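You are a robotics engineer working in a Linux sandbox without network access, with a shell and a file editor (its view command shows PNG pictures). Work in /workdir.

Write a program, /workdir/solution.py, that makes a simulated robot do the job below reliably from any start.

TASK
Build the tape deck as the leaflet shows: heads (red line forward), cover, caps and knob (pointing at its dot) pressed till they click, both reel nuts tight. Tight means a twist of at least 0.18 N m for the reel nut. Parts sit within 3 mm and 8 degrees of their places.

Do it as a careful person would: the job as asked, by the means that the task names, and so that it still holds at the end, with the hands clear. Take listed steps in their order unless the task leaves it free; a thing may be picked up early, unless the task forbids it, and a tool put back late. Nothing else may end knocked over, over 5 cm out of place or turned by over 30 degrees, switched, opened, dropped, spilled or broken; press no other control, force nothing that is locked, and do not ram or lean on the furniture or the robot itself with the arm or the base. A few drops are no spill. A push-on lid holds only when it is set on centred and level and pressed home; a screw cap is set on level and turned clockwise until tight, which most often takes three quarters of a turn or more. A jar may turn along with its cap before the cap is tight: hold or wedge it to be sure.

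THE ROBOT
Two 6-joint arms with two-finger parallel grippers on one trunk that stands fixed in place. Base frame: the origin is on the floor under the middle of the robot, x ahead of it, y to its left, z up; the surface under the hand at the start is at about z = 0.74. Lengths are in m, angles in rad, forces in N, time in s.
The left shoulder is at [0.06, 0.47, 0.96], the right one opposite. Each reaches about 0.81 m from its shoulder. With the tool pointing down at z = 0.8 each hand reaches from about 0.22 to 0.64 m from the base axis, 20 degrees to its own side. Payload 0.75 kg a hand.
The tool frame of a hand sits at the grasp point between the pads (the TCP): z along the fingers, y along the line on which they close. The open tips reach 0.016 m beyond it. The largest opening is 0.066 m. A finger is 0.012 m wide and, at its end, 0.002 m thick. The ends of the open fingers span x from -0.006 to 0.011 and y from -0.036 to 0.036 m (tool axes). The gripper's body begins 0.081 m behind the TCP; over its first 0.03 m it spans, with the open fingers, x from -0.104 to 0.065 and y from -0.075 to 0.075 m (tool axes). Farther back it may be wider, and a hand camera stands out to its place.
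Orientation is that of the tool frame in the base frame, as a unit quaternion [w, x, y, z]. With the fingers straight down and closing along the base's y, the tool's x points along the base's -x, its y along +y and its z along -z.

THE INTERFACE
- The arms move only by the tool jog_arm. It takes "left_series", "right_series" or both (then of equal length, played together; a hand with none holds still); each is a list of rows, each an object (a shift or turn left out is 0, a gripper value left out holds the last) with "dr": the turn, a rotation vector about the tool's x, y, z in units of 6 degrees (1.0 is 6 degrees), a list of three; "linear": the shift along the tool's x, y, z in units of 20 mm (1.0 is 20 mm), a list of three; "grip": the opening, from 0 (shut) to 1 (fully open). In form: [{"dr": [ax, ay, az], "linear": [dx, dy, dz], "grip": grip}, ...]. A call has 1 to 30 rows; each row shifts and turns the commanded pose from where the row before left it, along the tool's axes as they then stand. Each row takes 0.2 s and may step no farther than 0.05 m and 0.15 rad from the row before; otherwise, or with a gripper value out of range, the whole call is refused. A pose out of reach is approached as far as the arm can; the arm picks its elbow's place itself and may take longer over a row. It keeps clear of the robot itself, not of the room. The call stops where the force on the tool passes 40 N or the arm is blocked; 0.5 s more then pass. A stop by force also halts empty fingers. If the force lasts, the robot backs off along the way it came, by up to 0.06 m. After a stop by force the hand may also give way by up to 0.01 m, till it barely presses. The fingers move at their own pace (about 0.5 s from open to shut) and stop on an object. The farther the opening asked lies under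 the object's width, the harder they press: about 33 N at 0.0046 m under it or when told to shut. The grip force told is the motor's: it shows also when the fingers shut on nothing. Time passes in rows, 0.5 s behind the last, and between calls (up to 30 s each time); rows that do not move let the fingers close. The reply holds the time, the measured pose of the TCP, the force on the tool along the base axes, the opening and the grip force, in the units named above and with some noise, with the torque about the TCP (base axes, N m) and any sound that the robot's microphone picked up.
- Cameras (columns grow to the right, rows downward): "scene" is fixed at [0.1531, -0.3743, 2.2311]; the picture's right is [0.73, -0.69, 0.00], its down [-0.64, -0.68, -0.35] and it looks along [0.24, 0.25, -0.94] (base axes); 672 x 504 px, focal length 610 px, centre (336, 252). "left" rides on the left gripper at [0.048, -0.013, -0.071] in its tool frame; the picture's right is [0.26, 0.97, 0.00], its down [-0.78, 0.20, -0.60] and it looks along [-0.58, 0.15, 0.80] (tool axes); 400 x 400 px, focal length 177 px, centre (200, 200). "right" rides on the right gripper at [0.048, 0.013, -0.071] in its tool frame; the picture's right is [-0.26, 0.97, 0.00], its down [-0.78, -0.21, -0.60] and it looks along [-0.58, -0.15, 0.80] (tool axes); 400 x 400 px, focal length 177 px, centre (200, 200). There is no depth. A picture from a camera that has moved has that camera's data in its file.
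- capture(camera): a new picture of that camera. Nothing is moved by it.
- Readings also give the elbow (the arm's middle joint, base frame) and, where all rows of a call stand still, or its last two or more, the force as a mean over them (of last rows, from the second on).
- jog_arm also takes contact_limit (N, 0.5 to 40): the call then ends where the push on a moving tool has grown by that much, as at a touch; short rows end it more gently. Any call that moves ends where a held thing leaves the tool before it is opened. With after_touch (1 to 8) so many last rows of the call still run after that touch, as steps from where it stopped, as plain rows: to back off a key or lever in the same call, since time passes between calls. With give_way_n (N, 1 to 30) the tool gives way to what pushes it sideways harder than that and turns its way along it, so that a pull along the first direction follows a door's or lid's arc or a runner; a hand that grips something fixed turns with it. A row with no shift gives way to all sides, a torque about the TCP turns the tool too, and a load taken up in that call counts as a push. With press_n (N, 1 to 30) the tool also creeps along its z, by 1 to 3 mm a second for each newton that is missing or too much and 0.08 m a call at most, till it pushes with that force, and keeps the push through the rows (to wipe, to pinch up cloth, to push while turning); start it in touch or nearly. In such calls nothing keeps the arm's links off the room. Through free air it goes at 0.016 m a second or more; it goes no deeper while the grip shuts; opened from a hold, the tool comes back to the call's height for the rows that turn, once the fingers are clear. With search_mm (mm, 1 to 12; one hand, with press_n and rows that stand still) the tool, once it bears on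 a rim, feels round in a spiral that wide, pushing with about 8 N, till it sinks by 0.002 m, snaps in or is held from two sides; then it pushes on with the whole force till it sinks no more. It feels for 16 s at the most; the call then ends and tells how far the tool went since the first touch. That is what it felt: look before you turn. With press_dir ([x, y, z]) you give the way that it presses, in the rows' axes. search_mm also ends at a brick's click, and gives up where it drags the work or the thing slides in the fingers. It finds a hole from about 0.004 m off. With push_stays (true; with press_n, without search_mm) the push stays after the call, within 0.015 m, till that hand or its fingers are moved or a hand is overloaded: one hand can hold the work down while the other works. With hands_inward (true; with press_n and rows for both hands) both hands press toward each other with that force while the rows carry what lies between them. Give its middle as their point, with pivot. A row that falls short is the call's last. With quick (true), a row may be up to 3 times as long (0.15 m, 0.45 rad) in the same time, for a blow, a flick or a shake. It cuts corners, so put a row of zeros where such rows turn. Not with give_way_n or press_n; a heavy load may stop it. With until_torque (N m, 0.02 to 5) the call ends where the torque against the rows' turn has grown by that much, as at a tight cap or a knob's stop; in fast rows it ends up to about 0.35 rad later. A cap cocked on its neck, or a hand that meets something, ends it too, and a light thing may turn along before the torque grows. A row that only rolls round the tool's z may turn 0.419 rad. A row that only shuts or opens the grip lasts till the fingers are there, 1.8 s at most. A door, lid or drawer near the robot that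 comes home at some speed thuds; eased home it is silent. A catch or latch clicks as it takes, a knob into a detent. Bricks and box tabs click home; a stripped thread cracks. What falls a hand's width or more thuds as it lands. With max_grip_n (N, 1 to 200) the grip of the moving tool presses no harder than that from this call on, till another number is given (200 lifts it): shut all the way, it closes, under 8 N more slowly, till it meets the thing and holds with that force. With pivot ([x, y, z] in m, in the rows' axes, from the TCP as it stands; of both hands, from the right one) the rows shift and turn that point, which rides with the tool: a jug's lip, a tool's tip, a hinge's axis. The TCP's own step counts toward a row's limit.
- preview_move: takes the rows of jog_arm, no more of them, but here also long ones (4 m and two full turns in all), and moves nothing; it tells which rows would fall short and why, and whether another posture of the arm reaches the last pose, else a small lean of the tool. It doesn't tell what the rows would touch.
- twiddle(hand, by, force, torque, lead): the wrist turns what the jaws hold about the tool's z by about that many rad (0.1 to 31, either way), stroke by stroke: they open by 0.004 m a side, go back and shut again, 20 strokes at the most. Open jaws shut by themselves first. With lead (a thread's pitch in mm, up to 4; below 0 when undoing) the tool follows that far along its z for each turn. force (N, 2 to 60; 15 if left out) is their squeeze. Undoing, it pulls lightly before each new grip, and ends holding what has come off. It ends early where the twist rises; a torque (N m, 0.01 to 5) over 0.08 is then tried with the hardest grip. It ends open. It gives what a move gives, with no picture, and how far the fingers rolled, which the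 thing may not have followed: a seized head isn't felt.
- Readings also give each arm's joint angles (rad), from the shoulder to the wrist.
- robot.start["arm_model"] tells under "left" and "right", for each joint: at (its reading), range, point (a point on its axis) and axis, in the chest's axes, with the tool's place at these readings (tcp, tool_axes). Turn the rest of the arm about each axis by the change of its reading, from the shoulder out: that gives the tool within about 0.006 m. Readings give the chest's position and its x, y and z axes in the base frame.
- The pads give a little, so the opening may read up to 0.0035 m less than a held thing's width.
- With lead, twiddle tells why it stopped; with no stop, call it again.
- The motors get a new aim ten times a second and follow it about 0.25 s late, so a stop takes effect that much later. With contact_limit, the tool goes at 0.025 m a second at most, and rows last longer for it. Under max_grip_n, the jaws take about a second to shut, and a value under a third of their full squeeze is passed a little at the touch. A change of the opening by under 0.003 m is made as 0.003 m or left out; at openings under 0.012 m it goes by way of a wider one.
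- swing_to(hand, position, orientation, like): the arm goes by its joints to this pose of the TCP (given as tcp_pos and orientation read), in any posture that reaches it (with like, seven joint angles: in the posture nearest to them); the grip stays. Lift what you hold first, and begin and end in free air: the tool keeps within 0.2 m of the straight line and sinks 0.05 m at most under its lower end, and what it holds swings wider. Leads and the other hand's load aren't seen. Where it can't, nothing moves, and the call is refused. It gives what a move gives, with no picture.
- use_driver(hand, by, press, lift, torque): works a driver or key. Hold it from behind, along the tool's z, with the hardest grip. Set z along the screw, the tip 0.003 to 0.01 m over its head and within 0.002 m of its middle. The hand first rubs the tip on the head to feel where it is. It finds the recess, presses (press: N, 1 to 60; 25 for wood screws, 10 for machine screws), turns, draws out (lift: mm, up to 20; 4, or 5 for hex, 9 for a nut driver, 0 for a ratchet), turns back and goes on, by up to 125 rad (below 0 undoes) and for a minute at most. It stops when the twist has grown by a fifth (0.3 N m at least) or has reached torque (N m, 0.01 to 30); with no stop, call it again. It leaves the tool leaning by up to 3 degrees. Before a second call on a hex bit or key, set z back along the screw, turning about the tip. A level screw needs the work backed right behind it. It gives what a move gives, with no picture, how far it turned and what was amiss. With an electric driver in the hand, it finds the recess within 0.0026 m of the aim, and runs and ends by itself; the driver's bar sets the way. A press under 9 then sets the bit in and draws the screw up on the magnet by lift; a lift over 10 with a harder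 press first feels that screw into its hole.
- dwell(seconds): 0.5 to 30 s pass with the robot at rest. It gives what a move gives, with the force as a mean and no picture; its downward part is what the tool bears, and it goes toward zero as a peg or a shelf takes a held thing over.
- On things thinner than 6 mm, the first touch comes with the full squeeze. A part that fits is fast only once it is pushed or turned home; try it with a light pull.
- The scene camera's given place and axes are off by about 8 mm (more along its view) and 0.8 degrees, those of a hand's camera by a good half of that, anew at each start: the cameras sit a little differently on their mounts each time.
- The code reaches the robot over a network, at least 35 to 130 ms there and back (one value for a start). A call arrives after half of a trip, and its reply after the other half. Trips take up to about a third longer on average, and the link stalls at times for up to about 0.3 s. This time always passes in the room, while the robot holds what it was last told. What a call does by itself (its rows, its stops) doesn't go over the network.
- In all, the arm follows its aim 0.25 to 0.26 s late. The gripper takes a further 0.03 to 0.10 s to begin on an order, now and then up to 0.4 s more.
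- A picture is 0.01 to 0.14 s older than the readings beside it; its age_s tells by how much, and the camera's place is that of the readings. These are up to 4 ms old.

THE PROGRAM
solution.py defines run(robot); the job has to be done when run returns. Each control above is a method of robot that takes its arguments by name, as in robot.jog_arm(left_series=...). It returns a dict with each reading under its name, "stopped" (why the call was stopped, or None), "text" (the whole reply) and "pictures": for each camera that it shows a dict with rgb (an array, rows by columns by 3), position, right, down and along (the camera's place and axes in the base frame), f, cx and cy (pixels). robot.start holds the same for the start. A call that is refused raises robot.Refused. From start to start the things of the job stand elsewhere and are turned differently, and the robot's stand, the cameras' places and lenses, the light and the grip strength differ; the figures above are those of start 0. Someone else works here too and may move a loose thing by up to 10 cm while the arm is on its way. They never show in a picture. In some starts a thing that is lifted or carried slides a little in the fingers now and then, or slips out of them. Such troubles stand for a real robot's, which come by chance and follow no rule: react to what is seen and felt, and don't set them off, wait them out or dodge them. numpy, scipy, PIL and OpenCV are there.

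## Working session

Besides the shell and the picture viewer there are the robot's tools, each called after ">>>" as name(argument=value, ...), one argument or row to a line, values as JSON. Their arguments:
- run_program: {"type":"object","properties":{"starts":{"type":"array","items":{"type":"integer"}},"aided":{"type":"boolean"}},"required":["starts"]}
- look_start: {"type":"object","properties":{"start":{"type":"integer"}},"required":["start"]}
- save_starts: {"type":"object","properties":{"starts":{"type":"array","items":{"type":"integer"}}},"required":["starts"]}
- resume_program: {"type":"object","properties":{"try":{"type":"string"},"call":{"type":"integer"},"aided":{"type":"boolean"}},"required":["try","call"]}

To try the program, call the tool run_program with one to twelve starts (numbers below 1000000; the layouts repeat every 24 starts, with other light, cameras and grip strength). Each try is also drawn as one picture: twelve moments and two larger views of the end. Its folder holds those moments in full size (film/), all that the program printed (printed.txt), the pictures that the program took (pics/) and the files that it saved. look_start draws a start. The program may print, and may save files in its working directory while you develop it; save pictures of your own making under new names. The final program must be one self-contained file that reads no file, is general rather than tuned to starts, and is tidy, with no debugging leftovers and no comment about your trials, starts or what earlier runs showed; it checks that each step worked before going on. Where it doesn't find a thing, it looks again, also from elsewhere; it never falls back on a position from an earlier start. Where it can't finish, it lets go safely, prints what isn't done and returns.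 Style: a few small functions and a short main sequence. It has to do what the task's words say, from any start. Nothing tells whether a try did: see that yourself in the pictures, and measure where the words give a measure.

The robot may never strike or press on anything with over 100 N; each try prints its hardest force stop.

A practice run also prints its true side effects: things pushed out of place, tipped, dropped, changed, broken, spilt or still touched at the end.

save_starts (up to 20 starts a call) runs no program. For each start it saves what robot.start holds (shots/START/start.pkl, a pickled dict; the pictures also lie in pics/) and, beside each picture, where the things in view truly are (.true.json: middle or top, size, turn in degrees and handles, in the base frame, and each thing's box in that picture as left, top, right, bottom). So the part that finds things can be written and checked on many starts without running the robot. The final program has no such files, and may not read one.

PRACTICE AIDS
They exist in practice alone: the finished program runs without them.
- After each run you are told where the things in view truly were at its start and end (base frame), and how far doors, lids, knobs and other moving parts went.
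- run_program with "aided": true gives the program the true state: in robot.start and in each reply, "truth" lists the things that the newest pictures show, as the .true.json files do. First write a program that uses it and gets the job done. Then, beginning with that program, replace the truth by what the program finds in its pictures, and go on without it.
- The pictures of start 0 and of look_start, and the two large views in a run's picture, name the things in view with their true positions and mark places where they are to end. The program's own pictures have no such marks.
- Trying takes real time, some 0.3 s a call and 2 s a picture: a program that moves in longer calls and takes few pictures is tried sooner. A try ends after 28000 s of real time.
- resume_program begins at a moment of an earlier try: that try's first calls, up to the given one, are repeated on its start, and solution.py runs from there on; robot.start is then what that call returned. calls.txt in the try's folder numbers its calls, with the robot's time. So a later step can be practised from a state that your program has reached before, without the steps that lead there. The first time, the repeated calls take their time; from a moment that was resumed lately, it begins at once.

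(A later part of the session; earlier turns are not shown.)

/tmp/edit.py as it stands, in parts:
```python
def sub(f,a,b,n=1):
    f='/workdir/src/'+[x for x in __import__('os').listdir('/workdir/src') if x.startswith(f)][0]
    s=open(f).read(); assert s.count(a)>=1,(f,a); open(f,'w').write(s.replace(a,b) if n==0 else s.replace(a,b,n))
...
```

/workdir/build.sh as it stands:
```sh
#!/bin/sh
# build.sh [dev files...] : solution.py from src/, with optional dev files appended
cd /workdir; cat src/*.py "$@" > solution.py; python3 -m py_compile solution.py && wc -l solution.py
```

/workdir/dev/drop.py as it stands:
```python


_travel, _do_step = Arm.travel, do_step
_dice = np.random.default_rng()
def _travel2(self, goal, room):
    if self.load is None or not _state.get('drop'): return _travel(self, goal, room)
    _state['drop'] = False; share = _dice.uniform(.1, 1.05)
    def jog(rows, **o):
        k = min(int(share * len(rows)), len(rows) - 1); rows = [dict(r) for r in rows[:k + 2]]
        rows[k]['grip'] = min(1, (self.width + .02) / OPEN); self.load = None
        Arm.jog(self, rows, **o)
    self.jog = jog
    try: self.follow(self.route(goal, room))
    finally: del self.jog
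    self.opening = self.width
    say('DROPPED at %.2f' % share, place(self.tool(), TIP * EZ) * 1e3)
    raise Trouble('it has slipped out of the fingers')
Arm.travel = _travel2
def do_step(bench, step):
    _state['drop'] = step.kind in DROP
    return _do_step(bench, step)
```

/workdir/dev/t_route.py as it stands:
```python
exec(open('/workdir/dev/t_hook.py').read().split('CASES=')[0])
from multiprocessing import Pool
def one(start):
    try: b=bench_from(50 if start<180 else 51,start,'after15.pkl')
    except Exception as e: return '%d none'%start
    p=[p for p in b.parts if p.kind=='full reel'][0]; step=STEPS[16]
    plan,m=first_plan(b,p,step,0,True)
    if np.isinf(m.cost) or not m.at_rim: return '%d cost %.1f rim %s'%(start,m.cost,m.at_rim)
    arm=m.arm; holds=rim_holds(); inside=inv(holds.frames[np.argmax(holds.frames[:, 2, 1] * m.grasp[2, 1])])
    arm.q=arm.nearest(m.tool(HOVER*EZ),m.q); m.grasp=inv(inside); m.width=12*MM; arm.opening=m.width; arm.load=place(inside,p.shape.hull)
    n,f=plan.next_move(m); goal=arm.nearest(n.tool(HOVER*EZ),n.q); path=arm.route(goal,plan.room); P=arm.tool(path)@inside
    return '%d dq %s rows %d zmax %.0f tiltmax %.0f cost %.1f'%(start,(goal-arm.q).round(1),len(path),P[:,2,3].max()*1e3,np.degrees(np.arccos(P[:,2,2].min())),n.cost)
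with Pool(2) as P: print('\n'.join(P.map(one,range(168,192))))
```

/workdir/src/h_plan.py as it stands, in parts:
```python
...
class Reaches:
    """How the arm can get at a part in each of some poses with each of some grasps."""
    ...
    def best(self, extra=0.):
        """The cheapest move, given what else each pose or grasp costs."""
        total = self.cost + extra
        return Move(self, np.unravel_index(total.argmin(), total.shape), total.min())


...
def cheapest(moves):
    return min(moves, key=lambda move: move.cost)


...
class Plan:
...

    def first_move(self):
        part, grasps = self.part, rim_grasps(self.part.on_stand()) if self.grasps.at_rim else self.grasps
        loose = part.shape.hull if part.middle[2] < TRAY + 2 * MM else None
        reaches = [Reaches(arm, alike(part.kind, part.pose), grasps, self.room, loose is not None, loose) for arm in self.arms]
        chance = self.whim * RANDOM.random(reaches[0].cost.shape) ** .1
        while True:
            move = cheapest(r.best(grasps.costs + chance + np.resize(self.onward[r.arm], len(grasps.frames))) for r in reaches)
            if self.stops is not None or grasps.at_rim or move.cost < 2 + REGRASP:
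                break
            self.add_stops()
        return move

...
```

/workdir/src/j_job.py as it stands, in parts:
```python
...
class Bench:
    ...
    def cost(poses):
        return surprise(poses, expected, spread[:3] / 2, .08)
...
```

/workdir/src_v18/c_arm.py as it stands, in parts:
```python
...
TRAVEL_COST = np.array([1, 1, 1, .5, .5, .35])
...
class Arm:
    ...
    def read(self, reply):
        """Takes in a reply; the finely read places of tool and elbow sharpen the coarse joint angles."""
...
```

```bash
cd /workdir && python3 - <<'EOF'
exec(open('/workdir/dev/edit.py').read())
sub('h_', '''    def first_move(self):
''', '''    def from_rim(self, picks):
        """What it costs to go on from each grasp at the rim; a wide swing of the wrist counts against it."""
        q = picks.q.reshape(len(picks.q), -1, 1, 2, 6)
        ends = [Reaches(picks.arm, poses, self.grasps, self.room) for poses in self.goals[::2]]
        return np.min([(end.cost + abs(q - end.q) @ TRAVEL_COST).min(2) for end in ends], 0).reshape(picks.cost.shape)

    def first_move(self):
''')
sub('h_', '''            move = cheapest(r.best(grasps.costs + chance + np.resize(self.onward[r.arm], len(grasps.frames))) for r in reaches)
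''', '''            move = cheapest(r.best(grasps.costs + chance + (self.from_rim(r) if grasps.at_rim else self.onward[r.arm])) for r in reaches)
''')
EOF
sed -i "s/cost %.1f'%(start,(goal-arm.q)/cost %.1f pick z %s'%(start,(goal-arm.q)/; s/P\[:,2,2\].min())),n.cost)/P[:,2,2].min())),n.cost,z0)/; s/    arm=m.arm; holds/    z0=(m.tool()[:3,2].round(2),round(float(m.width*1e3)),round(float(np.degrees(np.arctan2(-m.grasp[1,3],m.grasp[0,3])))),round(float(m.cost),1)); arm=m.arm; holds/" dev/t_route.py; python3 dev/t_route.py > /tmp/new.txt; cp src/h_plan.py /tmp/h_new.py; sed -i 's/(self.from_rim(r) if grasps.at_rim else self.onward\[r.arm\])/np.resize(self.onward[r.arm], len(grasps.frames))/' src/h_plan.py; python3 dev/t_route.py > /tmp/old.txt; cp /tmp/h_new.py src/h_plan.py; paste -d'\n' /tmp/old.txt /tmp/new.txt | sed 's/array//' | awk 'NR%2{a=$0;next}{split(a,x,"pick");split($0,y,"pick"); sub(/, [0-9.]+\)$/,"",x[2]); sub(/, [0-9.]+\)$/,"",y[2]); if(x[2]!=y[2]){print a; print $0}}'
```

```text
169 dq [-0.4  0.1 -0.1 -1.1 -0.1  0.7] rows 7 zmax 118 tiltmax 21 cost 2.9 pick z (([ 0.39, -0.78, -0.48]), 20, -8, 2.8)
169 dq [-0.4  0.1 -0.2 -0.9 -0.1  0.6] rows 7 zmax 118 tiltmax 18 cost 2.8 pick z (([ 0.4 , -0.81, -0.42]), 19, -8, 3.7)
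170 dq [-0.2  0.1 -0.1  0.   0.5  0.1] rows 7 zmax 106 tiltmax 18 cost 1.4 pick z (([ 0.75, -0.51, -0.42]), 19, -38, 3.0)
170 dq [-0.2 -0.   0.  -0.1  0.5  0.1] rows 7 zmax 107 tiltmax 18 cost 1.3 pick z (([ 0.79, -0.44, -0.42]), 19, -37, 3.0)
171 dq [-0.5 -0.   0.  -0.8 -0.1  0.2] rows 7 zmax 106 tiltmax 19 cost 1.2 pick z (([ 0.02, -0.91, -0.42]), 19, 8, 1.5)
171 dq [-0.5  0.   0.  -0.8 -0.1  0.2] rows 7 zmax 106 tiltmax 19 cost 1.2 pick z (([ 0.02, -0.91, -0.42]), 19, 2, 2.4)
172 dq [-0.5  0.  -0.  -0.8 -0.1  0.3] rows 7 zmax 108 tiltmax 19 cost 1.3 pick z (([ 0.02, -0.91, -0.42]), 19, 2, 1.5)
172 dq [-0.4  0.  -0.  -0.8 -0.1  0.3] rows 7 zmax 108 tiltmax 19 cost 1.3 pick z (([ 0.02, -0.91, -0.42]), 19, 8, 2.5)
173 dq [-0.4  0.1 -0.3 -0.4  0.1  0.1] rows 7 zmax 104 tiltmax 18 cost 1.4 pick z (([ 0.31, -0.85, -0.42]), 19, 2, 1.5)
173 dq [-0.4  0.2 -0.3 -0.3  0.2  0. ] rows 7 zmax 103 tiltmax 18 cost 1.4 pick z (([ 0.38, -0.82, -0.42]), 19, -3, 2.6)
175 dq [-0.4 -0.   0.1 -0.7 -0.1  0.2] rows 7 zmax 105 tiltmax 19 cost 1.1 pick z (([ 0.04, -0.91, -0.42]), 19, 2, 1.5)
175 dq [-0.4  0.  -0.1 -0.6 -0.1  0.1] rows 7 zmax 103 tiltmax 19 cost 1.1 pick z (([ 0.12, -0.9 , -0.42]), 19, 3, 2.3)
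176 dq [ 0.2  0.2 -0.4 -1.3 -1.5  2. ] rows 14 zmax 200 tiltmax 35 cost 3.6 pick z (([ 0.84, -0.01, -0.54]), 22, 2, 2.1)
176 dq [-0.3  0.3 -0.7  0.1 -0.1 -0.2] rows 7 zmax 108 tiltmax 18 cost 2.0 pick z (([ 0.68, -0.59, -0.42]), 19, 48, 3.8)
177 dq [-0.4 -0.   0.1 -0.7  0.1  0.5] rows 7 zmax 107 tiltmax 22 cost 1.5 pick z (([ 0.28, -0.83, -0.48]), 20, -8, 2.1)
177 dq [-0.4  0.  -0.  -0.5  0.1  0.3] rows 7 zmax 106 tiltmax 19 cost 1.4 pick z (([ 0.36, -0.83, -0.42]), 19, -13, 3.0)
178 dq [-0.4  0.  -0.  -0.6  0.1  0.4] rows 8 zmax 156 tiltmax 18 cost 1.4 pick z (([ 0.41, -0.81, -0.42]), 19, -3, 1.8)
178 dq [-0.3  0.1 -0.1 -0.5  0.2  0.3] rows 6 zmax 110 tiltmax 18 cost 1.4 pick z (([ 0.48, -0.77, -0.42]), 19, -8, 2.4)
179 dq [-0.4  0.1 -0.  -4.4  1.5 -2.4] rows 50 zmax 247 tiltmax 163 cost 5.7 pick z (([ 0.2 , -0.85, -0.48]), 20, -8, 3.3)
179 dq [-0.5  0.  -0.1 -1.1 -0.4  0.7] rows 8 zmax 132 tiltmax 18 cost 3.0 pick z (([ 0.21, -0.88, -0.42]), 19, -8, 4.3)
181 dq [ 0.1 -0.   0.1 -4.  -0.1 -1.5] rows 43 zmax 381 tiltmax 127 cost 3.1 pick z (([ 0.9 ,  0.07, -0.42]), 19, 8, 1.8)
181 dq [-0.3  0.1 -0.2 -0.1 -0.3  0.1] rows 7 zmax 108 tiltmax 18 cost 1.6 pick z (([ 0.69, -0.59, -0.42]), 19, 47, 3.3)
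182 dq [-0.5 -0.   0.1 -0.6 -0.   0.1] rows 7 zmax 99 tiltmax 20 cost 1.1 pick z (([ 0.06, -0.9 , -0.42]), 19, 3, 1.5)
182 dq [-0.5  0.  -0.  -0.5  0.   0.1] rows 7 zmax 98 tiltmax 19 cost 1.1 pick z (([ 0.14, -0.9 , -0.42]), 19, -2, 2.4)
183 dq [-0.3  0.1 -0.3 -0.2  0.3 -0. ] rows 7 zmax 138 tiltmax 18 cost 1.2 pick z (([ 0.47, -0.77, -0.42]), 19, 2, 1.5)
183 dq [-0.3  0.2 -0.4 -0.   0.3 -0.1] rows 7 zmax 139 tiltmax 18 cost 1.2 pick z (([ 0.54, -0.73, -0.42]), 19, -3, 2.3)
185 dq [ 0.2  0.2 -0.2 -3.9  0.3 -1.4] rows 41 zmax 281 tiltmax 112 cost 3.6 pick z (([ 0.82,  0.16, -0.54]), 22, 8, 1.7)
185 dq [-0.4  0.  -0.  -0.6  0.   0.2] rows 7 zmax 103 tiltmax 19 cost 1.1 pick z (([ 0.25, -0.87, -0.42]), 19, -27, 3.3)
186 dq [-0.4  0.  -0.1 -0.7 -0.   0.2] rows 6 zmax 107 tiltmax 18 cost 1.2 pick z (([ 0.14, -0.9 , -0.42]), 19, 2, 1.5)
186 dq [-0.4  0.  -0.1 -0.7 -0.   0.2] rows 6 zmax 107 tiltmax 18 cost 1.2 pick z (([ 0.14, -0.9 , -0.42]), 19, 8, 2.4)
187 dq [-0.4  0.1 -0.1 -4.1  1.4 -2.5] rows 49 zmax 305 tiltmax 166 cost 5.7 pick z (([ 0.26, -0.84, -0.48]), 20, -8, 3.2)
187 dq [-0.5  0.1 -0.1 -0.9 -0.2  0.5] rows 8 zmax 122 tiltmax 18 cost 2.8 pick z (([ 0.27, -0.87, -0.42]), 19, -8, 4.3)
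190 dq [-0.3 -0.   0.1 -0.7  0.   0.4] rows 7 zmax 109 tiltmax 22 cost 1.8 pick z (([ 0.35, -0.8 , -0.48]), 20, -8, 2.5)
190 dq [-0.4  0.   0.  -0.7  0.1  0.4] rows 7 zmax 111 tiltmax 18 cost 1.7 pick z (([ 0.5 , -0.75, -0.42]), 19, -18, 3.1)
191 dq [ 0.2  0.1  0.  -3.9 -0.  -1.6] rows 42 zmax 378 tiltmax 127 cost 3.4 pick z (([ 0.81,  0.22, -0.54]), 22, 8, 2.2)
191 dq [-0.3  0.2 -0.4 -0.1  0.2 -0. ] rows 7 zmax 106 tiltmax 18 cost 1.7 pick z (([ 0.59, -0.69, -0.42]), 19, -47, 3.5)
```

```bash
cd /workdir && for d in runs/04[4-9]_start* runs/05[01]_start*; do [ -f $d/dev.txt ] || continue; awk -v d=$(basename $d) '/=====/{on=($4==16); if(on){t0=$2}; if($4==17&&t0){printf "%s %ds %s\n", d, $2-t0, s; t0=0}} on&&/ move /{s=s" z"$7$8$9$10} on&&/gripped/{s=s" g"$4} on&&/watched/{w++; s=s" w"} on&&/TROUBLE/{s=s" T:"$4$5$6$7$8}' $d/dev.txt; done | awk '{split($1,a,"start"); print a[2]%24, $0}' | sort -n | cut -c1-130 | grep -E '^(2|8|13|17|23|20|0) '
```

```text
0 044_start144 77s  z[0.22-0.88-0.42] g15.8 w w
0 050_start168 79s  z[0.22-0.88-0.42] g15.6 w w
2 044_start146 81s  z[0.75-0.5-0.42] g13.3 w w
2 050_start170 77s  z[0.75-0.5-0.42] g13.3 w w
8 044_start152 99s  z[0.84-0.02-0.54] g18.4 w w
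8 050_start176 104s  z[0.84-0.02-0.54] g19.1 w w
13 051_start181 100s  z[0.90.06-0.42] g15.3 w w
17 051_start185 98s  z[0.830.15-0.54] g18.3 w w
20 051_start188 90s  z[0.71-0.56-0.42] g12.6 w w
23 051_start191 105s  z[0.810.22-0.54] g18.8 w w
```

```bash
cd /workdir && cat > dev/cfg.py <<'EOF'
RESUME, INSPECT, ONLY, CACHE, LIMIT, GO_ON, FORCE = None, False, [3, 14, 16], True, 600, True, False
DROP = ('cover', 'full reel')
EOF
./build.sh dev/hooks.py dev/cfg.py dev/drop.py dev/exp8.py && python3 dev/strip.py /tmp/tidy.py && wc /tmp/tidy.py
```

```text
2409 solution.py
2257 lines, longest 147
  2254  15240 114581 /tmp/tidy.py
```

>>> run_program(
  starts=[168,169,170,171,172,173,174,175,176,177,178,179],
)

```text
start 168: the program ran to its end; ended at 902 s after 422 calls; force stops 0; side effects: none; picture: runs/053_start168/film.png
truly, at the start (base frame, m): reel table middle [0.741, 0.374, 0.748], turned -113.0 degrees; full reel middle [0.616, 0.223, 0.782], turned -111.0 degrees; reel table middle [0.706, -0.46, 0.748], turned 24.0 degrees; empty reel middle [0.657, -0.338, 0.782], turned -74.0 degrees; roller spacer middle [0.42, 0.411, 0.745], turned 127.0 degrees; guide roller middle [0.515, -0.505, 0.747], turned 16.0 degrees; roller spacer middle [0.323, 0.211, 0.745], turned 29.0 degrees; guide roller middle [0.621, -0.542, 0.747], turned 34.0 degrees; roller spacer middle [0.354, -0.005, 0.745], turned -122.0 degrees; pinch roller middle [0.335, -0.172, 0.747], turned 154.0 degrees; reel nut middle [0.34, -0.444, 0.749], turned 143.0 degrees; reel nut middle [0.455, -0.489, 0.749], turned -178.0 degrees; roller cap middle [0.362, -0.257, 0.746], turned -94.0 degrees; roller cap middle [0.431, -0.342, 0.758], turned 74.0 degrees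; roller cap middle [0.336, -0.38, 0.746], turned -114.0 degrees; erase head middle [0.523, 0.152, 0.75], turned -35.0 degrees
truly, at the end (base frame, m): reel table middle [0.583, 0.03, 0.823], turned -144.0 degrees; full reel middle [0.725, 0.129, 0.746], turned -53.0 degrees; reel table middle [0.706, -0.46, 0.748], turned 24.0 degrees; empty reel middle [0.657, -0.338, 0.782], turned -74.0 degrees; roller spacer middle [0.42, 0.411, 0.745], turned 127.0 degrees; guide roller middle [0.515, -0.505, 0.747], turned 16.0 degrees; roller spacer middle [0.323, 0.211, 0.745], turned 29.0 degrees; guide roller middle [0.621, -0.542, 0.747], turned 34.0 degrees; roller spacer middle [0.354, -0.005, 0.745], turned -122.0 degrees; pinch roller middle [0.335, -0.172, 0.747], turned 154.0 degrees; reel nut middle [0.34, -0.444, 0.749], turned 143.0 degrees; reel nut middle [0.455, -0.489, 0.749], turned -178.0 degrees; roller cap middle [0.362, -0.257, 0.746], turned -94.0 degrees; roller cap middle [0.431, -0.342, 0.758], turned 74.0 degrees; roller cap middle [0.336, -0.38, 0.746], turned -114.0 degrees; erase head middle [0.523, 0.152, 0.75], turned -35.0 degrees
FAILED 16 dev time limit

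start 169: the program ran to its end; ended at 839 s after 412 calls; force stops 0; side effects: none; picture: runs/053_start169/film.png
truly, at the start (base frame, m): reel table middle [0.514, 0.316, 0.748], turned 149.0 degrees; full reel middle [0.651, 0.084, 0.782], turned -100.0 degrees; reel table middle [0.63, -0.673, 0.748], turned 99.0 degrees; empty reel middle [0.633, -0.529, 0.782], turned -44.0 degrees; roller spacer middle [0.548, 0.148, 0.745], turned 111.0 degrees; guide roller middle [0.322, -0.56, 0.747], turned -18.0 degrees; roller spacer middle [0.326, 0.082, 0.745], turned -132.0 degrees; guide roller middle [0.32, -0.363, 0.747], turned -38.0 degrees; roller spacer middle [0.505, -0.008, 0.745], turned -149.0 degrees; pinch roller middle [0.566, -0.414, 0.747], turned -79.0 degrees; reel nut middle [0.395, -0.633, 0.755], turned -119.0 degrees; reel nut middle [0.501, -0.657, 0.754], turned 176.0 degrees; roller cap middle [0.413, -0.432, 0.758], turned 32.0 degrees; roller cap middle [0.348, -0.43, 0.746], turned -135.0 degrees; roller cap middle [0.369, -0.511, 0.746], turned 91.0 degrees; erase head middle [0.495, 0.052, 0.758], turned -90.0 degrees
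truly, at the end (base frame, m): reel table middle [0.583, -0.12, 0.823], turned -166.0 degrees; full reel middle [0.583, -0.12, 0.837], turned -114.0 degrees; reel table middle [0.63, -0.673, 0.748], turned 99.0 degrees; empty reel middle [0.633, -0.529, 0.782], turned -44.0 degrees; roller spacer middle [0.579, 0.145, 0.745], turned 117.0 degrees; guide roller middle [0.322, -0.56, 0.747], turned -18.0 degrees; roller spacer middle [0.326, 0.082, 0.745], turned -132.0 degrees; guide roller middle [0.32, -0.363, 0.747], turned -38.0 degrees; roller spacer middle [0.505, -0.008, 0.745], turned -149.0 degrees; pinch roller middle [0.566, -0.414, 0.747], turned -79.0 degrees; reel nut middle [0.395, -0.633, 0.755], turned -119.0 degrees; reel nut middle [0.501, -0.657, 0.754], turned 176.0 degrees; roller cap middle [0.413, -0.432, 0.758], turned 32.0 degrees; roller cap middle [0.348, -0.43, 0.746], turned -135.0 degrees; roller cap middle [0.369, -0.511, 0.746], turned 91.0 degrees; erase head middle [0.53, 0.044, 0.758], turned -93.0 degrees

start 170: the program ran to its end; ended at 516 s after 272 calls; force stops 0; side effects: none; picture: runs/053_start170/film.png
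truly, at the start (base frame, m): reel table middle [0.745, 0.431, 0.748], turned -26.0 degrees; full reel middle [0.753, 0.284, 0.782], turned -99.0 degrees; reel table middle [0.689, -0.449, 0.748], turned -106.0 degrees; empty reel middle [0.716, -0.311, 0.782], turned -60.0 degrees; roller spacer middle [0.5, 0.305, 0.757], turned 159.0 degrees; guide roller middle [0.377, -0.03, 0.747], turned 54.0 degrees; roller spacer middle [0.381, 0.196, 0.747], turned 173.0 degrees; guide roller middle [0.701, -0.208, 0.747], turned -115.0 degrees; roller spacer middle [0.601, 0.458, 0.745], turned -34.0 degrees; pinch roller middle [0.645, -0.516, 0.747], turned 138.0 degrees; reel nut middle [0.472, -0.455, 0.749], turned -113.0 degrees; reel nut middle [0.532, -0.504, 0.749], turned -162.0 degrees; roller cap middle [0.387, -0.289, 0.746], turned 178.0 degrees; roller cap middle [0.488, -0.285, 0.758], turned -171.0 degrees; roller cap middle [0.481, -0.319, 0.758], turned -165.0 degrees; erase head middle [0.465, 0.23, 0.758], turned -96.0 degrees
truly, at the end (base frame, m): full reel middle [0.633, 0.08, 0.837], turned -98.0 degrees; reel table middle [0.689, -0.449, 0.748], turned -106.0 degrees; empty reel middle [0.716, -0.311, 0.782], turned -60.0 degrees; roller spacer middle [0.5, 0.305, 0.757], turned 159.0 degrees; guide roller middle [0.377, -0.03, 0.747], turned 54.0 degrees; roller spacer middle [0.381, 0.196, 0.747], turned 173.0 degrees; guide roller middle [0.701, -0.208, 0.747], turned -115.0 degrees; roller spacer middle [0.601, 0.458, 0.745], turned -34.0 degrees; pinch roller middle [0.645, -0.516, 0.747], turned 138.0 degrees; reel nut middle [0.472, -0.455, 0.749], turned -113.0 degrees; reel nut middle [0.532, -0.504, 0.749], turned -162.0 degrees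; roller cap middle [0.387, -0.289, 0.746], turned 178.0 degrees; roller cap middle [0.488, -0.285, 0.758], turned -171.0 degrees; roller cap middle [0.481, -0.319, 0.758], turned -165.0 degrees; erase head middle [0.465, 0.23, 0.758], turned -96.0 degrees; record head middle [0.594, 0.408, 0.75], turned 99.0 degrees

start 171: the program ran to its end; ended at 606 s after 302 calls; force stops 0; side effects: none; picture: runs/053_start171/film.png
truly, at the start (base frame, m): reel table middle [0.673, 0.21, 0.748], turned 75.0 degrees; full reel middle [0.515, 0.185, 0.782], turned -115.0 degrees; reel table middle [0.617, -0.497, 0.748], turned 166.0 degrees; empty reel middle [0.501, -0.393, 0.782], turned -50.0 degrees; roller spacer middle [0.249, -0.044, 0.745], turned 59.0 degrees; guide roller middle [0.598, -0.195, 0.747], turned -178.0 degrees; roller spacer middle [0.577, 0.33, 0.745], turned 148.0 degrees; guide roller middle [0.265, -0.489, 0.747], turned -5.0 degrees; roller spacer middle [0.267, 0.21, 0.745], turned -16.0 degrees; pinch roller middle [0.411, -0.324, 0.759], turned -116.0 degrees; reel nut middle [0.233, -0.438, 0.749], turned -175.0 degrees; reel nut middle [0.345, -0.559, 0.749], turned -151.0 degrees; roller cap middle [0.246, -0.295, 0.746], turned 178.0 degrees; roller cap middle [0.306, -0.368, 0.758], turned -115.0 degrees; roller cap middle [0.234, -0.373, 0.746], turned 1.0 degrees; erase head middle [0.439, 0.191, 0.75], turned 33.0 degrees
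truly, at the end (base frame, m): reel table middle [0.483, -0.02, 0.823], turned 33.0 degrees; full reel middle [0.483, -0.02, 0.837], turned 137.0 degrees; reel table middle [0.617, -0.497, 0.748], turned 166.0 degrees; empty reel middle [0.501, -0.393, 0.782], turned -50.0 degrees; roller spacer middle [0.249, -0.044, 0.745], turned 59.0 degrees; guide roller middle [0.598, -0.195, 0.747], turned -178.0 degrees; roller spacer middle [0.577, 0.33, 0.745], turned 148.0 degrees; guide roller middle [0.265, -0.489, 0.747], turned -5.0 degrees; roller spacer middle [0.267, 0.21, 0.745], turned -16.0 degrees; pinch roller middle [0.411, -0.324, 0.759], turned -116.0 degrees; reel nut middle [0.233, -0.438, 0.749], turned -175.0 degrees; reel nut middle [0.345, -0.559, 0.749], turned -151.0 degrees; roller cap middle [0.246, -0.295, 0.746], turned 178.0 degrees; roller cap middle [0.306, -0.368, 0.758], turned -115.0 degrees; roller cap middle [0.234, -0.373, 0.746], turned 1.0 degrees; erase head middle [0.439, 0.191, 0.75], turned 33.0 degrees

start 172: the program ran to its end; ended at 877 s after 457 calls; force stops 0; side effects: none; picture: runs/053_start172/film.png
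truly, at the start (base frame, m): reel table middle [0.622, 0.184, 0.748], turned -143.0 degrees; full reel middle [0.53, 0.129, 0.782], turned -113.0 degrees; reel table middle [0.615, -0.349, 0.748], turned 82.0 degrees; empty reel middle [0.476, -0.465, 0.782], turned -97.0 degrees; roller spacer middle [0.539, 0.284, 0.745], turned -37.0 degrees; guide roller middle [0.224, -0.55, 0.747], turned 122.0 degrees; roller spacer middle [0.248, -0.138, 0.745], turned 33.0 degrees; guide roller middle [0.598, -0.205, 0.747], turned 92.0 degrees; roller spacer middle [0.26, 0.049, 0.745], turned -66.0 degrees; pinch roller middle [0.611, -0.426, 0.747], turned -22.0 degrees; reel nut middle [0.303, -0.616, 0.749], turned 105.0 degrees; reel nut middle [0.476, -0.607, 0.749], turned -31.0 degrees; roller cap middle [0.276, -0.389, 0.758], turned -42.0 degrees; roller cap middle [0.282, -0.438, 0.758], turned -134.0 degrees; roller cap middle [0.319, -0.477, 0.758], turned -14.0 degrees; erase head middle [0.419, 0.045, 0.75], turned -98.0 degrees
truly, at the end (base frame, m): reel table middle [0.483, -0.07, 0.823], turned -136.0 degrees; full reel middle [0.483, -0.07, 0.837], turned -79.0 degrees; reel table middle [0.615, -0.349, 0.748], turned 82.0 degrees; empty reel middle [0.476, -0.465, 0.782], turned -97.0 degrees; roller spacer middle [0.539, 0.284, 0.745], turned -37.0 degrees; guide roller middle [0.224, -0.55, 0.747], turned 122.0 degrees; roller spacer middle [0.248, -0.138, 0.745], turned 33.0 degrees; guide roller middle [0.598, -0.205, 0.747], turned 92.0 degrees; roller spacer middle [0.26, 0.049, 0.745], turned -66.0 degrees; pinch roller middle [0.611, -0.426, 0.747], turned -22.0 degrees; reel nut middle [0.303, -0.616, 0.749], turned 105.0 degrees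; reel nut middle [0.476, -0.607, 0.749], turned -31.0 degrees; roller cap middle [0.276, -0.389, 0.758], turned -42.0 degrees; roller cap middle [0.282, -0.438, 0.758], turned -134.0 degrees; roller cap middle [0.319, -0.477, 0.758], turned -14.0 degrees; erase head middle [0.419, 0.045, 0.75], turned -98.0 degrees
FAILED 3 dev time limit

start 173: the program ran to its end; ended at 656 s after 318 calls; force stops 0; side effects: none; picture: runs/053_start173/film.png
truly, at the start (base frame, m): reel table middle [0.638, 0.33, 0.748], turned -172.0 degrees; full reel middle [0.554, 0.141, 0.782], turned -95.0 degrees; reel table middle [0.252, -0.605, 0.748], turned -113.0 degrees; empty reel middle [0.521, -0.441, 0.782], turned -83.0 degrees; roller spacer middle [0.512, 0.317, 0.745], turned 93.0 degrees; guide roller middle [0.446, -0.449, 0.753], turned 98.0 degrees; roller spacer middle [0.237, -0.171, 0.745], turned -53.0 degrees; guide roller middle [0.237, -0.42, 0.747], turned 5.0 degrees; roller spacer middle [0.502, 0.246, 0.745], turned -72.0 degrees; pinch roller middle [0.346, -0.408, 0.759], turned 82.0 degrees; reel nut middle [0.395, -0.53, 0.761], turned 81.0 degrees; reel nut middle [0.471, -0.545, 0.749], turned -60.0 degrees; roller cap middle [0.272, -0.355, 0.746], turned 50.0 degrees; roller cap middle [0.344, -0.455, 0.758], turned -83.0 degrees; roller cap middle [0.24, -0.524, 0.746], turned -177.0 degrees; erase head middle [0.441, 0.073, 0.75], turned 171.0 degrees
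truly, at the end (base frame, m): reel table middle [0.483, -0.07, 0.823], turned -179.0 degrees; full reel middle [0.483, -0.07, 0.837], turned 100.0 degrees; reel table middle [0.252, -0.605, 0.748], turned -113.0 degrees; empty reel middle [0.521, -0.441, 0.782], turned -83.0 degrees; roller spacer middle [0.512, 0.317, 0.745], turned 93.0 degrees; guide roller middle [0.446, -0.449, 0.753], turned 98.0 degrees; roller spacer middle [0.237, -0.171, 0.745], turned -53.0 degrees; guide roller middle [0.237, -0.42, 0.747], turned 5.0 degrees; roller spacer middle [0.502, 0.246, 0.745], turned -72.0 degrees; pinch roller middle [0.346, -0.408, 0.759], turned 82.0 degrees; reel nut middle [0.395, -0.53, 0.761], turned 81.0 degrees; reel nut middle [0.471, -0.545, 0.749], turned -60.0 degrees; roller cap middle [0.272, -0.355, 0.746], turned 50.0 degrees; roller cap middle [0.344, -0.455, 0.758], turned -83.0 degrees; roller cap middle [0.24, -0.524, 0.746], turned -177.0 degrees; erase head middle [0.441, 0.072, 0.75], turned 172.0 degrees

start 174: the program ran to its end; ended at 410 s after 207 calls; force stops 0; side effects: none; picture: runs/053_start174/film.png
truly, at the start (base frame, m): reel table middle [0.586, 0.264, 0.748], turned -108.0 degrees; full reel middle [0.525, 0.122, 0.782], turned -98.0 degrees; reel table middle [0.61, -0.538, 0.748], turned 72.0 degrees; empty reel middle [0.601, -0.42, 0.782], turned -91.0 degrees; roller spacer middle [0.612, 0.155, 0.745], turned -79.0 degrees; guide roller middle [0.291, -0.633, 0.747], turned -21.0 degrees; roller spacer middle [0.239, -0.011, 0.745], turned -28.0 degrees; guide roller middle [0.436, -0.648, 0.747], turned 40.0 degrees; roller spacer middle [0.251, 0.128, 0.745], turned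 159.0 degrees; pinch roller middle [0.493, -0.521, 0.747], turned -166.0 degrees; reel nut middle [0.366, -0.527, 0.761], turned -9.0 degrees; reel nut middle [0.432, -0.569, 0.749], turned 49.0 degrees; roller cap middle [0.349, -0.372, 0.758], turned 173.0 degrees; roller cap middle [0.257, -0.43, 0.746], turned -161.0 degrees; roller cap middle [0.253, -0.37, 0.746], turned -6.0 degrees; erase head middle [0.446, 0.075, 0.75], turned 180.0 degrees
truly, at the end (base frame, m): reel table middle [0.483, -0.07, 0.823], turned -93.0 degrees; full reel middle [0.483, -0.07, 0.837], turned -102.0 degrees; reel table middle [0.61, -0.538, 0.748], turned 72.0 degrees; empty reel middle [0.601, -0.42, 0.782], turned -91.0 degrees; roller spacer middle [0.612, 0.155, 0.745], turned -79.0 degrees; guide roller middle [0.291, -0.633, 0.747], turned -21.0 degrees; roller spacer middle [0.239, -0.011, 0.745], turned -28.0 degrees; guide roller middle [0.436, -0.648, 0.747], turned 40.0 degrees; roller spacer middle [0.251, 0.128, 0.745], turned 159.0 degrees; pinch roller middle [0.493, -0.521, 0.747], turned -166.0 degrees; reel nut middle [0.366, -0.527, 0.761], turned -9.0 degrees; reel nut middle [0.432, -0.569, 0.749], turned 49.0 degrees; roller cap middle [0.349, -0.372, 0.758], turned 173.0 degrees; roller cap middle [0.257, -0.43, 0.746], turned -161.0 degrees; roller cap middle [0.253, -0.37, 0.746], turned -6.0 degrees; erase head middle [0.446, 0.075, 0.75], turned 180.0 degrees

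start 175: the program ran to its end; ended at 1317 s after 758 calls; force stops 2, the hardest at 43 N; side effects: none; picture: runs/053_start175/film.png
truly, at the start (base frame, m): reel table middle [0.521, 0.375, 0.748], turned 163.0 degrees; full reel middle [0.551, 0.236, 0.782], turned -112.0 degrees; reel table middle [0.657, -0.482, 0.748], turned -163.0 degrees; empty reel middle [0.559, -0.35, 0.782], turned -92.0 degrees; roller spacer middle [0.278, -0.028, 0.745], turned 59.0 degrees; guide roller middle [0.311, -0.407, 0.747], turned -58.0 degrees; roller spacer middle [0.304, 0.313, 0.745], turned 141.0 degrees; guide roller middle [0.306, -0.24, 0.747], turned 63.0 degrees; roller spacer middle [0.643, 0.186, 0.745], turned -86.0 degrees; pinch roller middle [0.507, -0.46, 0.747], turned -141.0 degrees; reel nut middle [0.386, -0.497, 0.749], turned -55.0 degrees; reel nut middle [0.428, -0.442, 0.761], turned -93.0 degrees; roller cap middle [0.35, -0.265, 0.758], turned 168.0 degrees; roller cap middle [0.265, -0.301, 0.746], turned -1.0 degrees; roller cap middle [0.401, -0.381, 0.758], turned 149.0 degrees; erase head middle [0.483, 0.236, 0.75], turned -99.0 degrees
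truly, at the end (base frame, m): reel table middle [0.533, 0.03, 0.823], turned 154.0 degrees; full reel middle [0.537, 0.137, 0.797], turned 123.0 degrees; reel table middle [0.657, -0.482, 0.748], turned -163.0 degrees; empty reel middle [0.559, -0.35, 0.782], turned -92.0 degrees; roller spacer middle [0.278, -0.028, 0.745], turned 59.0 degrees; guide roller middle [0.311, -0.407, 0.747], turned -58.0 degrees; roller spacer middle [0.304, 0.313, 0.745], turned 141.0 degrees; guide roller middle [0.306, -0.24, 0.747], turned 63.0 degrees; roller spacer middle [0.643, 0.186, 0.745], turned -86.0 degrees; pinch roller middle [0.507, -0.46, 0.747], turned -141.0 degrees; reel nut middle [0.386, -0.497, 0.749], turned -55.0 degrees; reel nut middle [0.428, -0.442, 0.761], turned -93.0 degrees; roller cap middle [0.35, -0.265, 0.758], turned 168.0 degrees; roller cap middle [0.265, -0.301, 0.746], turned -1.0 degrees; roller cap middle [0.401, -0.381, 0.758], turned 149.0 degrees; erase head middle [0.483, 0.236, 0.75], turned -99.0 degrees
FAILED 3 dev time limit
FAILED 16 dev time limit

start 176: the program ran to its end; ended at 880 s after 416 calls; force stops 0; side effects: none; picture: runs/053_start176/film.png
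truly, at the start (base frame, m): reel table middle [0.488, 0.407, 0.748], turned -163.0 degrees; full reel middle [0.525, 0.158, 0.782], turned -146.0 degrees; reel table middle [0.531, -0.592, 0.748], turned -121.0 degrees; empty reel middle [0.565, -0.421, 0.782], turned -64.0 degrees; roller spacer middle [0.3, -0.007, 0.745], turned -30.0 degrees; guide roller middle [0.301, -0.18, 0.747], turned -79.0 degrees; roller spacer middle [0.516, 0.321, 0.745], turned -78.0 degrees; guide roller middle [0.662, -0.245, 0.747], turned -173.0 degrees; roller spacer middle [0.321, 0.407, 0.745], turned 2.0 degrees; pinch roller middle [0.42, -0.62, 0.747], turned 132.0 degrees; reel nut middle [0.295, -0.537, 0.749], turned 108.0 degrees; reel nut middle [0.421, -0.552, 0.761], turned -65.0 degrees; roller cap middle [0.291, -0.346, 0.746], turned 150.0 degrees; roller cap middle [0.293, -0.447, 0.746], turned -23.0 degrees; roller cap middle [0.386, -0.498, 0.758], turned -81.0 degrees; erase head middle [0.378, 0.085, 0.758], turned -94.0 degrees
truly, at the end (base frame, m): reel table middle [0.533, -0.07, 0.823], turned 95.0 degrees; full reel middle [0.533, -0.07, 0.837], turned 142.0 degrees; reel table middle [0.531, -0.592, 0.748], turned -121.0 degrees; empty reel middle [0.565, -0.421, 0.782], turned -64.0 degrees; roller spacer middle [0.3, -0.007, 0.745], turned -30.0 degrees; guide roller middle [0.301, -0.18, 0.747], turned -79.0 degrees; roller spacer middle [0.516, 0.321, 0.745], turned -78.0 degrees; guide roller middle [0.662, -0.245, 0.747], turned -173.0 degrees; roller spacer middle [0.321, 0.407, 0.745], turned 2.0 degrees; pinch roller middle [0.42, -0.62, 0.747], turned 132.0 degrees; reel nut middle [0.295, -0.537, 0.749], turned 108.0 degrees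; reel nut middle [0.421, -0.552, 0.761], turned -65.0 degrees; roller cap middle [0.291, -0.346, 0.746], turned 150.0 degrees; roller cap middle [0.293, -0.447, 0.746], turned -23.0 degrees; roller cap middle [0.386, -0.498, 0.758], turned -81.0 degrees; erase head middle [0.375, 0.085, 0.758], turned -94.0 degrees

start 177: the program ran to its end; ended at 1023 s after 513 calls; force stops 0; side effects: none; picture: runs/053_start177/film.png
truly, at the start (base frame, m): reel table middle [0.573, 0.247, 0.748], turned -98.0 degrees; full reel middle [0.655, 0.125, 0.782], turned -108.0 degrees; reel table middle [0.627, -0.592, 0.748], turned 5.0 degrees; empty reel middle [0.594, -0.435, 0.782], turned -99.0 degrees; roller spacer middle [0.447, 0.217, 0.745], turned -102.0 degrees; guide roller middle [0.454, -0.4, 0.759], turned 46.0 degrees; roller spacer middle [0.297, 0.287, 0.745], turned 177.0 degrees; guide roller middle [0.391, -0.634, 0.747], turned 172.0 degrees; roller spacer middle [0.475, 0.071, 0.745], turned 140.0 degrees; pinch roller middle [0.538, -0.537, 0.747], turned -171.0 degrees; reel nut middle [0.368, -0.584, 0.749], turned -120.0 degrees; reel nut middle [0.473, -0.534, 0.749], turned 141.0 degrees; roller cap middle [0.301, -0.363, 0.746], turned -101.0 degrees; roller cap middle [0.371, -0.434, 0.758], turned -92.0 degrees; roller cap middle [0.302, -0.41, 0.746], turned 31.0 degrees; erase head middle [0.528, 0.108, 0.75], turned -179.0 degrees
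truly, at the end (base frame, m): reel table middle [0.533, -0.07, 0.823], turned -67.0 degrees; full reel middle [0.715, 0.015, 0.746], turned -150.0 degrees; reel table middle [0.627, -0.592, 0.748], turned 5.0 degrees; empty reel middle [0.594, -0.435, 0.782], turned -99.0 degrees; roller spacer middle [0.447, 0.217, 0.745], turned -102.0 degrees; guide roller middle [0.454, -0.4, 0.759], turned 46.0 degrees; roller spacer middle [0.297, 0.287, 0.745], turned 177.0 degrees; roller spacer middle [0.475, 0.071, 0.745], turned 140.0 degrees; pinch roller middle [0.538, -0.537, 0.747], turned -171.0 degrees; reel nut middle [0.368, -0.584, 0.749], turned -120.0 degrees; reel nut middle [0.473, -0.534, 0.749], turned 141.0 degrees; roller cap middle [0.301, -0.363, 0.746], turned -101.0 degrees; roller cap middle [0.371, -0.434, 0.758], turned -92.0 degrees; roller cap middle [0.302, -0.41, 0.746], turned 31.0 degrees; erase head middle [0.526, 0.11, 0.75], turned 174.0 degrees; record head middle [0.475, 0.251, 0.75], turned -42.0 degrees
FAILED 16 dev time limit

start 178: the program ran to its end; ended at 981 s after 548 calls; force stops 0; side effects: td deck was pushed out of place; picture: runs/053_start178/film.png
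truly, at the start (base frame, m): reel table middle [0.666, 0.228, 0.748], turned 34.0 degrees; full reel middle [0.632, 0.11, 0.782], turned -93.0 degrees; reel table middle [0.645, -0.528, 0.748], turned 108.0 degrees; empty reel middle [0.547, -0.434, 0.782], turned -74.0 degrees; roller spacer middle [0.587, 0.257, 0.745], turned -104.0 degrees; guide roller middle [0.48, -0.567, 0.747], turned 128.0 degrees; roller spacer middle [0.296, 0.138, 0.745], turned 76.0 degrees; guide roller middle [0.623, -0.364, 0.747], turned 122.0 degrees; roller spacer middle [0.296, 0.015, 0.745], turned 84.0 degrees; pinch roller middle [0.352, -0.59, 0.747], turned -78.0 degrees; reel nut middle [0.285, -0.567, 0.749], turned 178.0 degrees; reel nut middle [0.425, -0.628, 0.749], turned -168.0 degrees; roller cap middle [0.282, -0.227, 0.746], turned -13.0 degrees; roller cap middle [0.345, -0.422, 0.758], turned -112.0 degrees; roller cap middle [0.304, -0.407, 0.746], turned 25.0 degrees; erase head middle [0.505, 0.068, 0.75], turned 108.0 degrees
truly, at the end (base frame, m): reel table middle [0.472, -0.09, 0.823], turned 32.0 degrees; full reel middle [0.471, -0.089, 0.837], turned -123.0 degrees; reel table middle [0.645, -0.528, 0.748], turned 108.0 degrees; empty reel middle [0.547, -0.434, 0.782], turned -74.0 degrees; roller spacer middle [0.587, 0.257, 0.745], turned -104.0 degrees; guide roller middle [0.48, -0.567, 0.747], turned 128.0 degrees; roller spacer middle [0.296, 0.138, 0.745], turned 76.0 degrees; guide roller middle [0.623, -0.364, 0.747], turned 122.0 degrees; roller spacer middle [0.286, 0.017, 0.745], turned 88.0 degrees; pinch roller middle [0.352, -0.59, 0.747], turned -78.0 degrees; reel nut middle [0.285, -0.567, 0.749], turned 178.0 degrees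; reel nut middle [0.425, -0.628, 0.749], turned -168.0 degrees; roller cap middle [0.243, -0.22, 0.746], turned -21.0 degrees; roller cap middle [0.345, -0.422, 0.758], turned -112.0 degrees; roller cap middle [0.304, -0.407, 0.746], turned 25.0 degrees; erase head middle [0.505, 0.068, 0.75], turned 108.0 degrees
FAILED 3 dev time limit

start 179: the program ran to its end; ended at 1367 s after 682 calls; force stops 0; side effects: none; picture: runs/053_start179/film.png
truly, at the start (base frame, m): reel table middle [0.628, 0.336, 0.748], turned 29.0 degrees; full reel middle [0.626, 0.08, 0.782], turned -111.0 degrees; reel table middle [0.659, -0.709, 0.748], turned 23.0 degrees; empty reel middle [0.619, -0.486, 0.782], turned -64.0 degrees; roller spacer middle [0.569, 0.188, 0.745], turned 166.0 degrees; guide roller middle [0.694, -0.564, 0.747], turned 33.0 degrees; roller spacer middle [0.47, 0.273, 0.745], turned 152.0 degrees; guide roller middle [0.686, -0.439, 0.747], turned 101.0 degrees; roller spacer middle [0.327, -0.021, 0.745], turned 153.0 degrees; pinch roller middle [0.539, -0.607, 0.755], turned 29.0 degrees; reel nut middle [0.363, -0.619, 0.749], turned -152.0 degrees; reel nut middle [0.441, -0.684, 0.749], turned -81.0 degrees; roller cap middle [0.339, -0.349, 0.746], turned 44.0 degrees; roller cap middle [0.427, -0.487, 0.758], turned 71.0 degrees; roller cap middle [0.363, -0.493, 0.746], turned 20.0 degrees; erase head middle [0.549, 0.006, 0.75], turned -134.0 degrees
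truly, at the end (base frame, m): reel table middle [0.583, -0.12, 0.823], turned 113.0 degrees; full reel middle [0.723, 0.291, 0.746], turned 26.0 degrees; reel table middle [0.659, -0.709, 0.748], turned 23.0 degrees; empty reel middle [0.619, -0.486, 0.782], turned -64.0 degrees; roller spacer middle [0.569, 0.188, 0.745], turned 166.0 degrees; guide roller middle [0.694, -0.564, 0.747], turned 33.0 degrees; roller spacer middle [0.47, 0.273, 0.745], turned 152.0 degrees; guide roller middle [0.686, -0.439, 0.747], turned 101.0 degrees; roller spacer middle [0.327, -0.021, 0.745], turned 153.0 degrees; pinch roller middle [0.539, -0.607, 0.755], turned 29.0 degrees; reel nut middle [0.363, -0.619, 0.749], turned -152.0 degrees; reel nut middle [0.441, -0.684, 0.749], turned -81.0 degrees; roller cap middle [0.339, -0.349, 0.746], turned 44.0 degrees; roller cap middle [0.427, -0.487, 0.758], turned 71.0 degrees; erase head middle [0.572, 0.001, 0.75], turned -120.0 degrees; record head middle [0.542, 0.113, 0.75], turned -5.0 degrees
FAILED 3 dev time limit
FAILED 16 dev time limit
```

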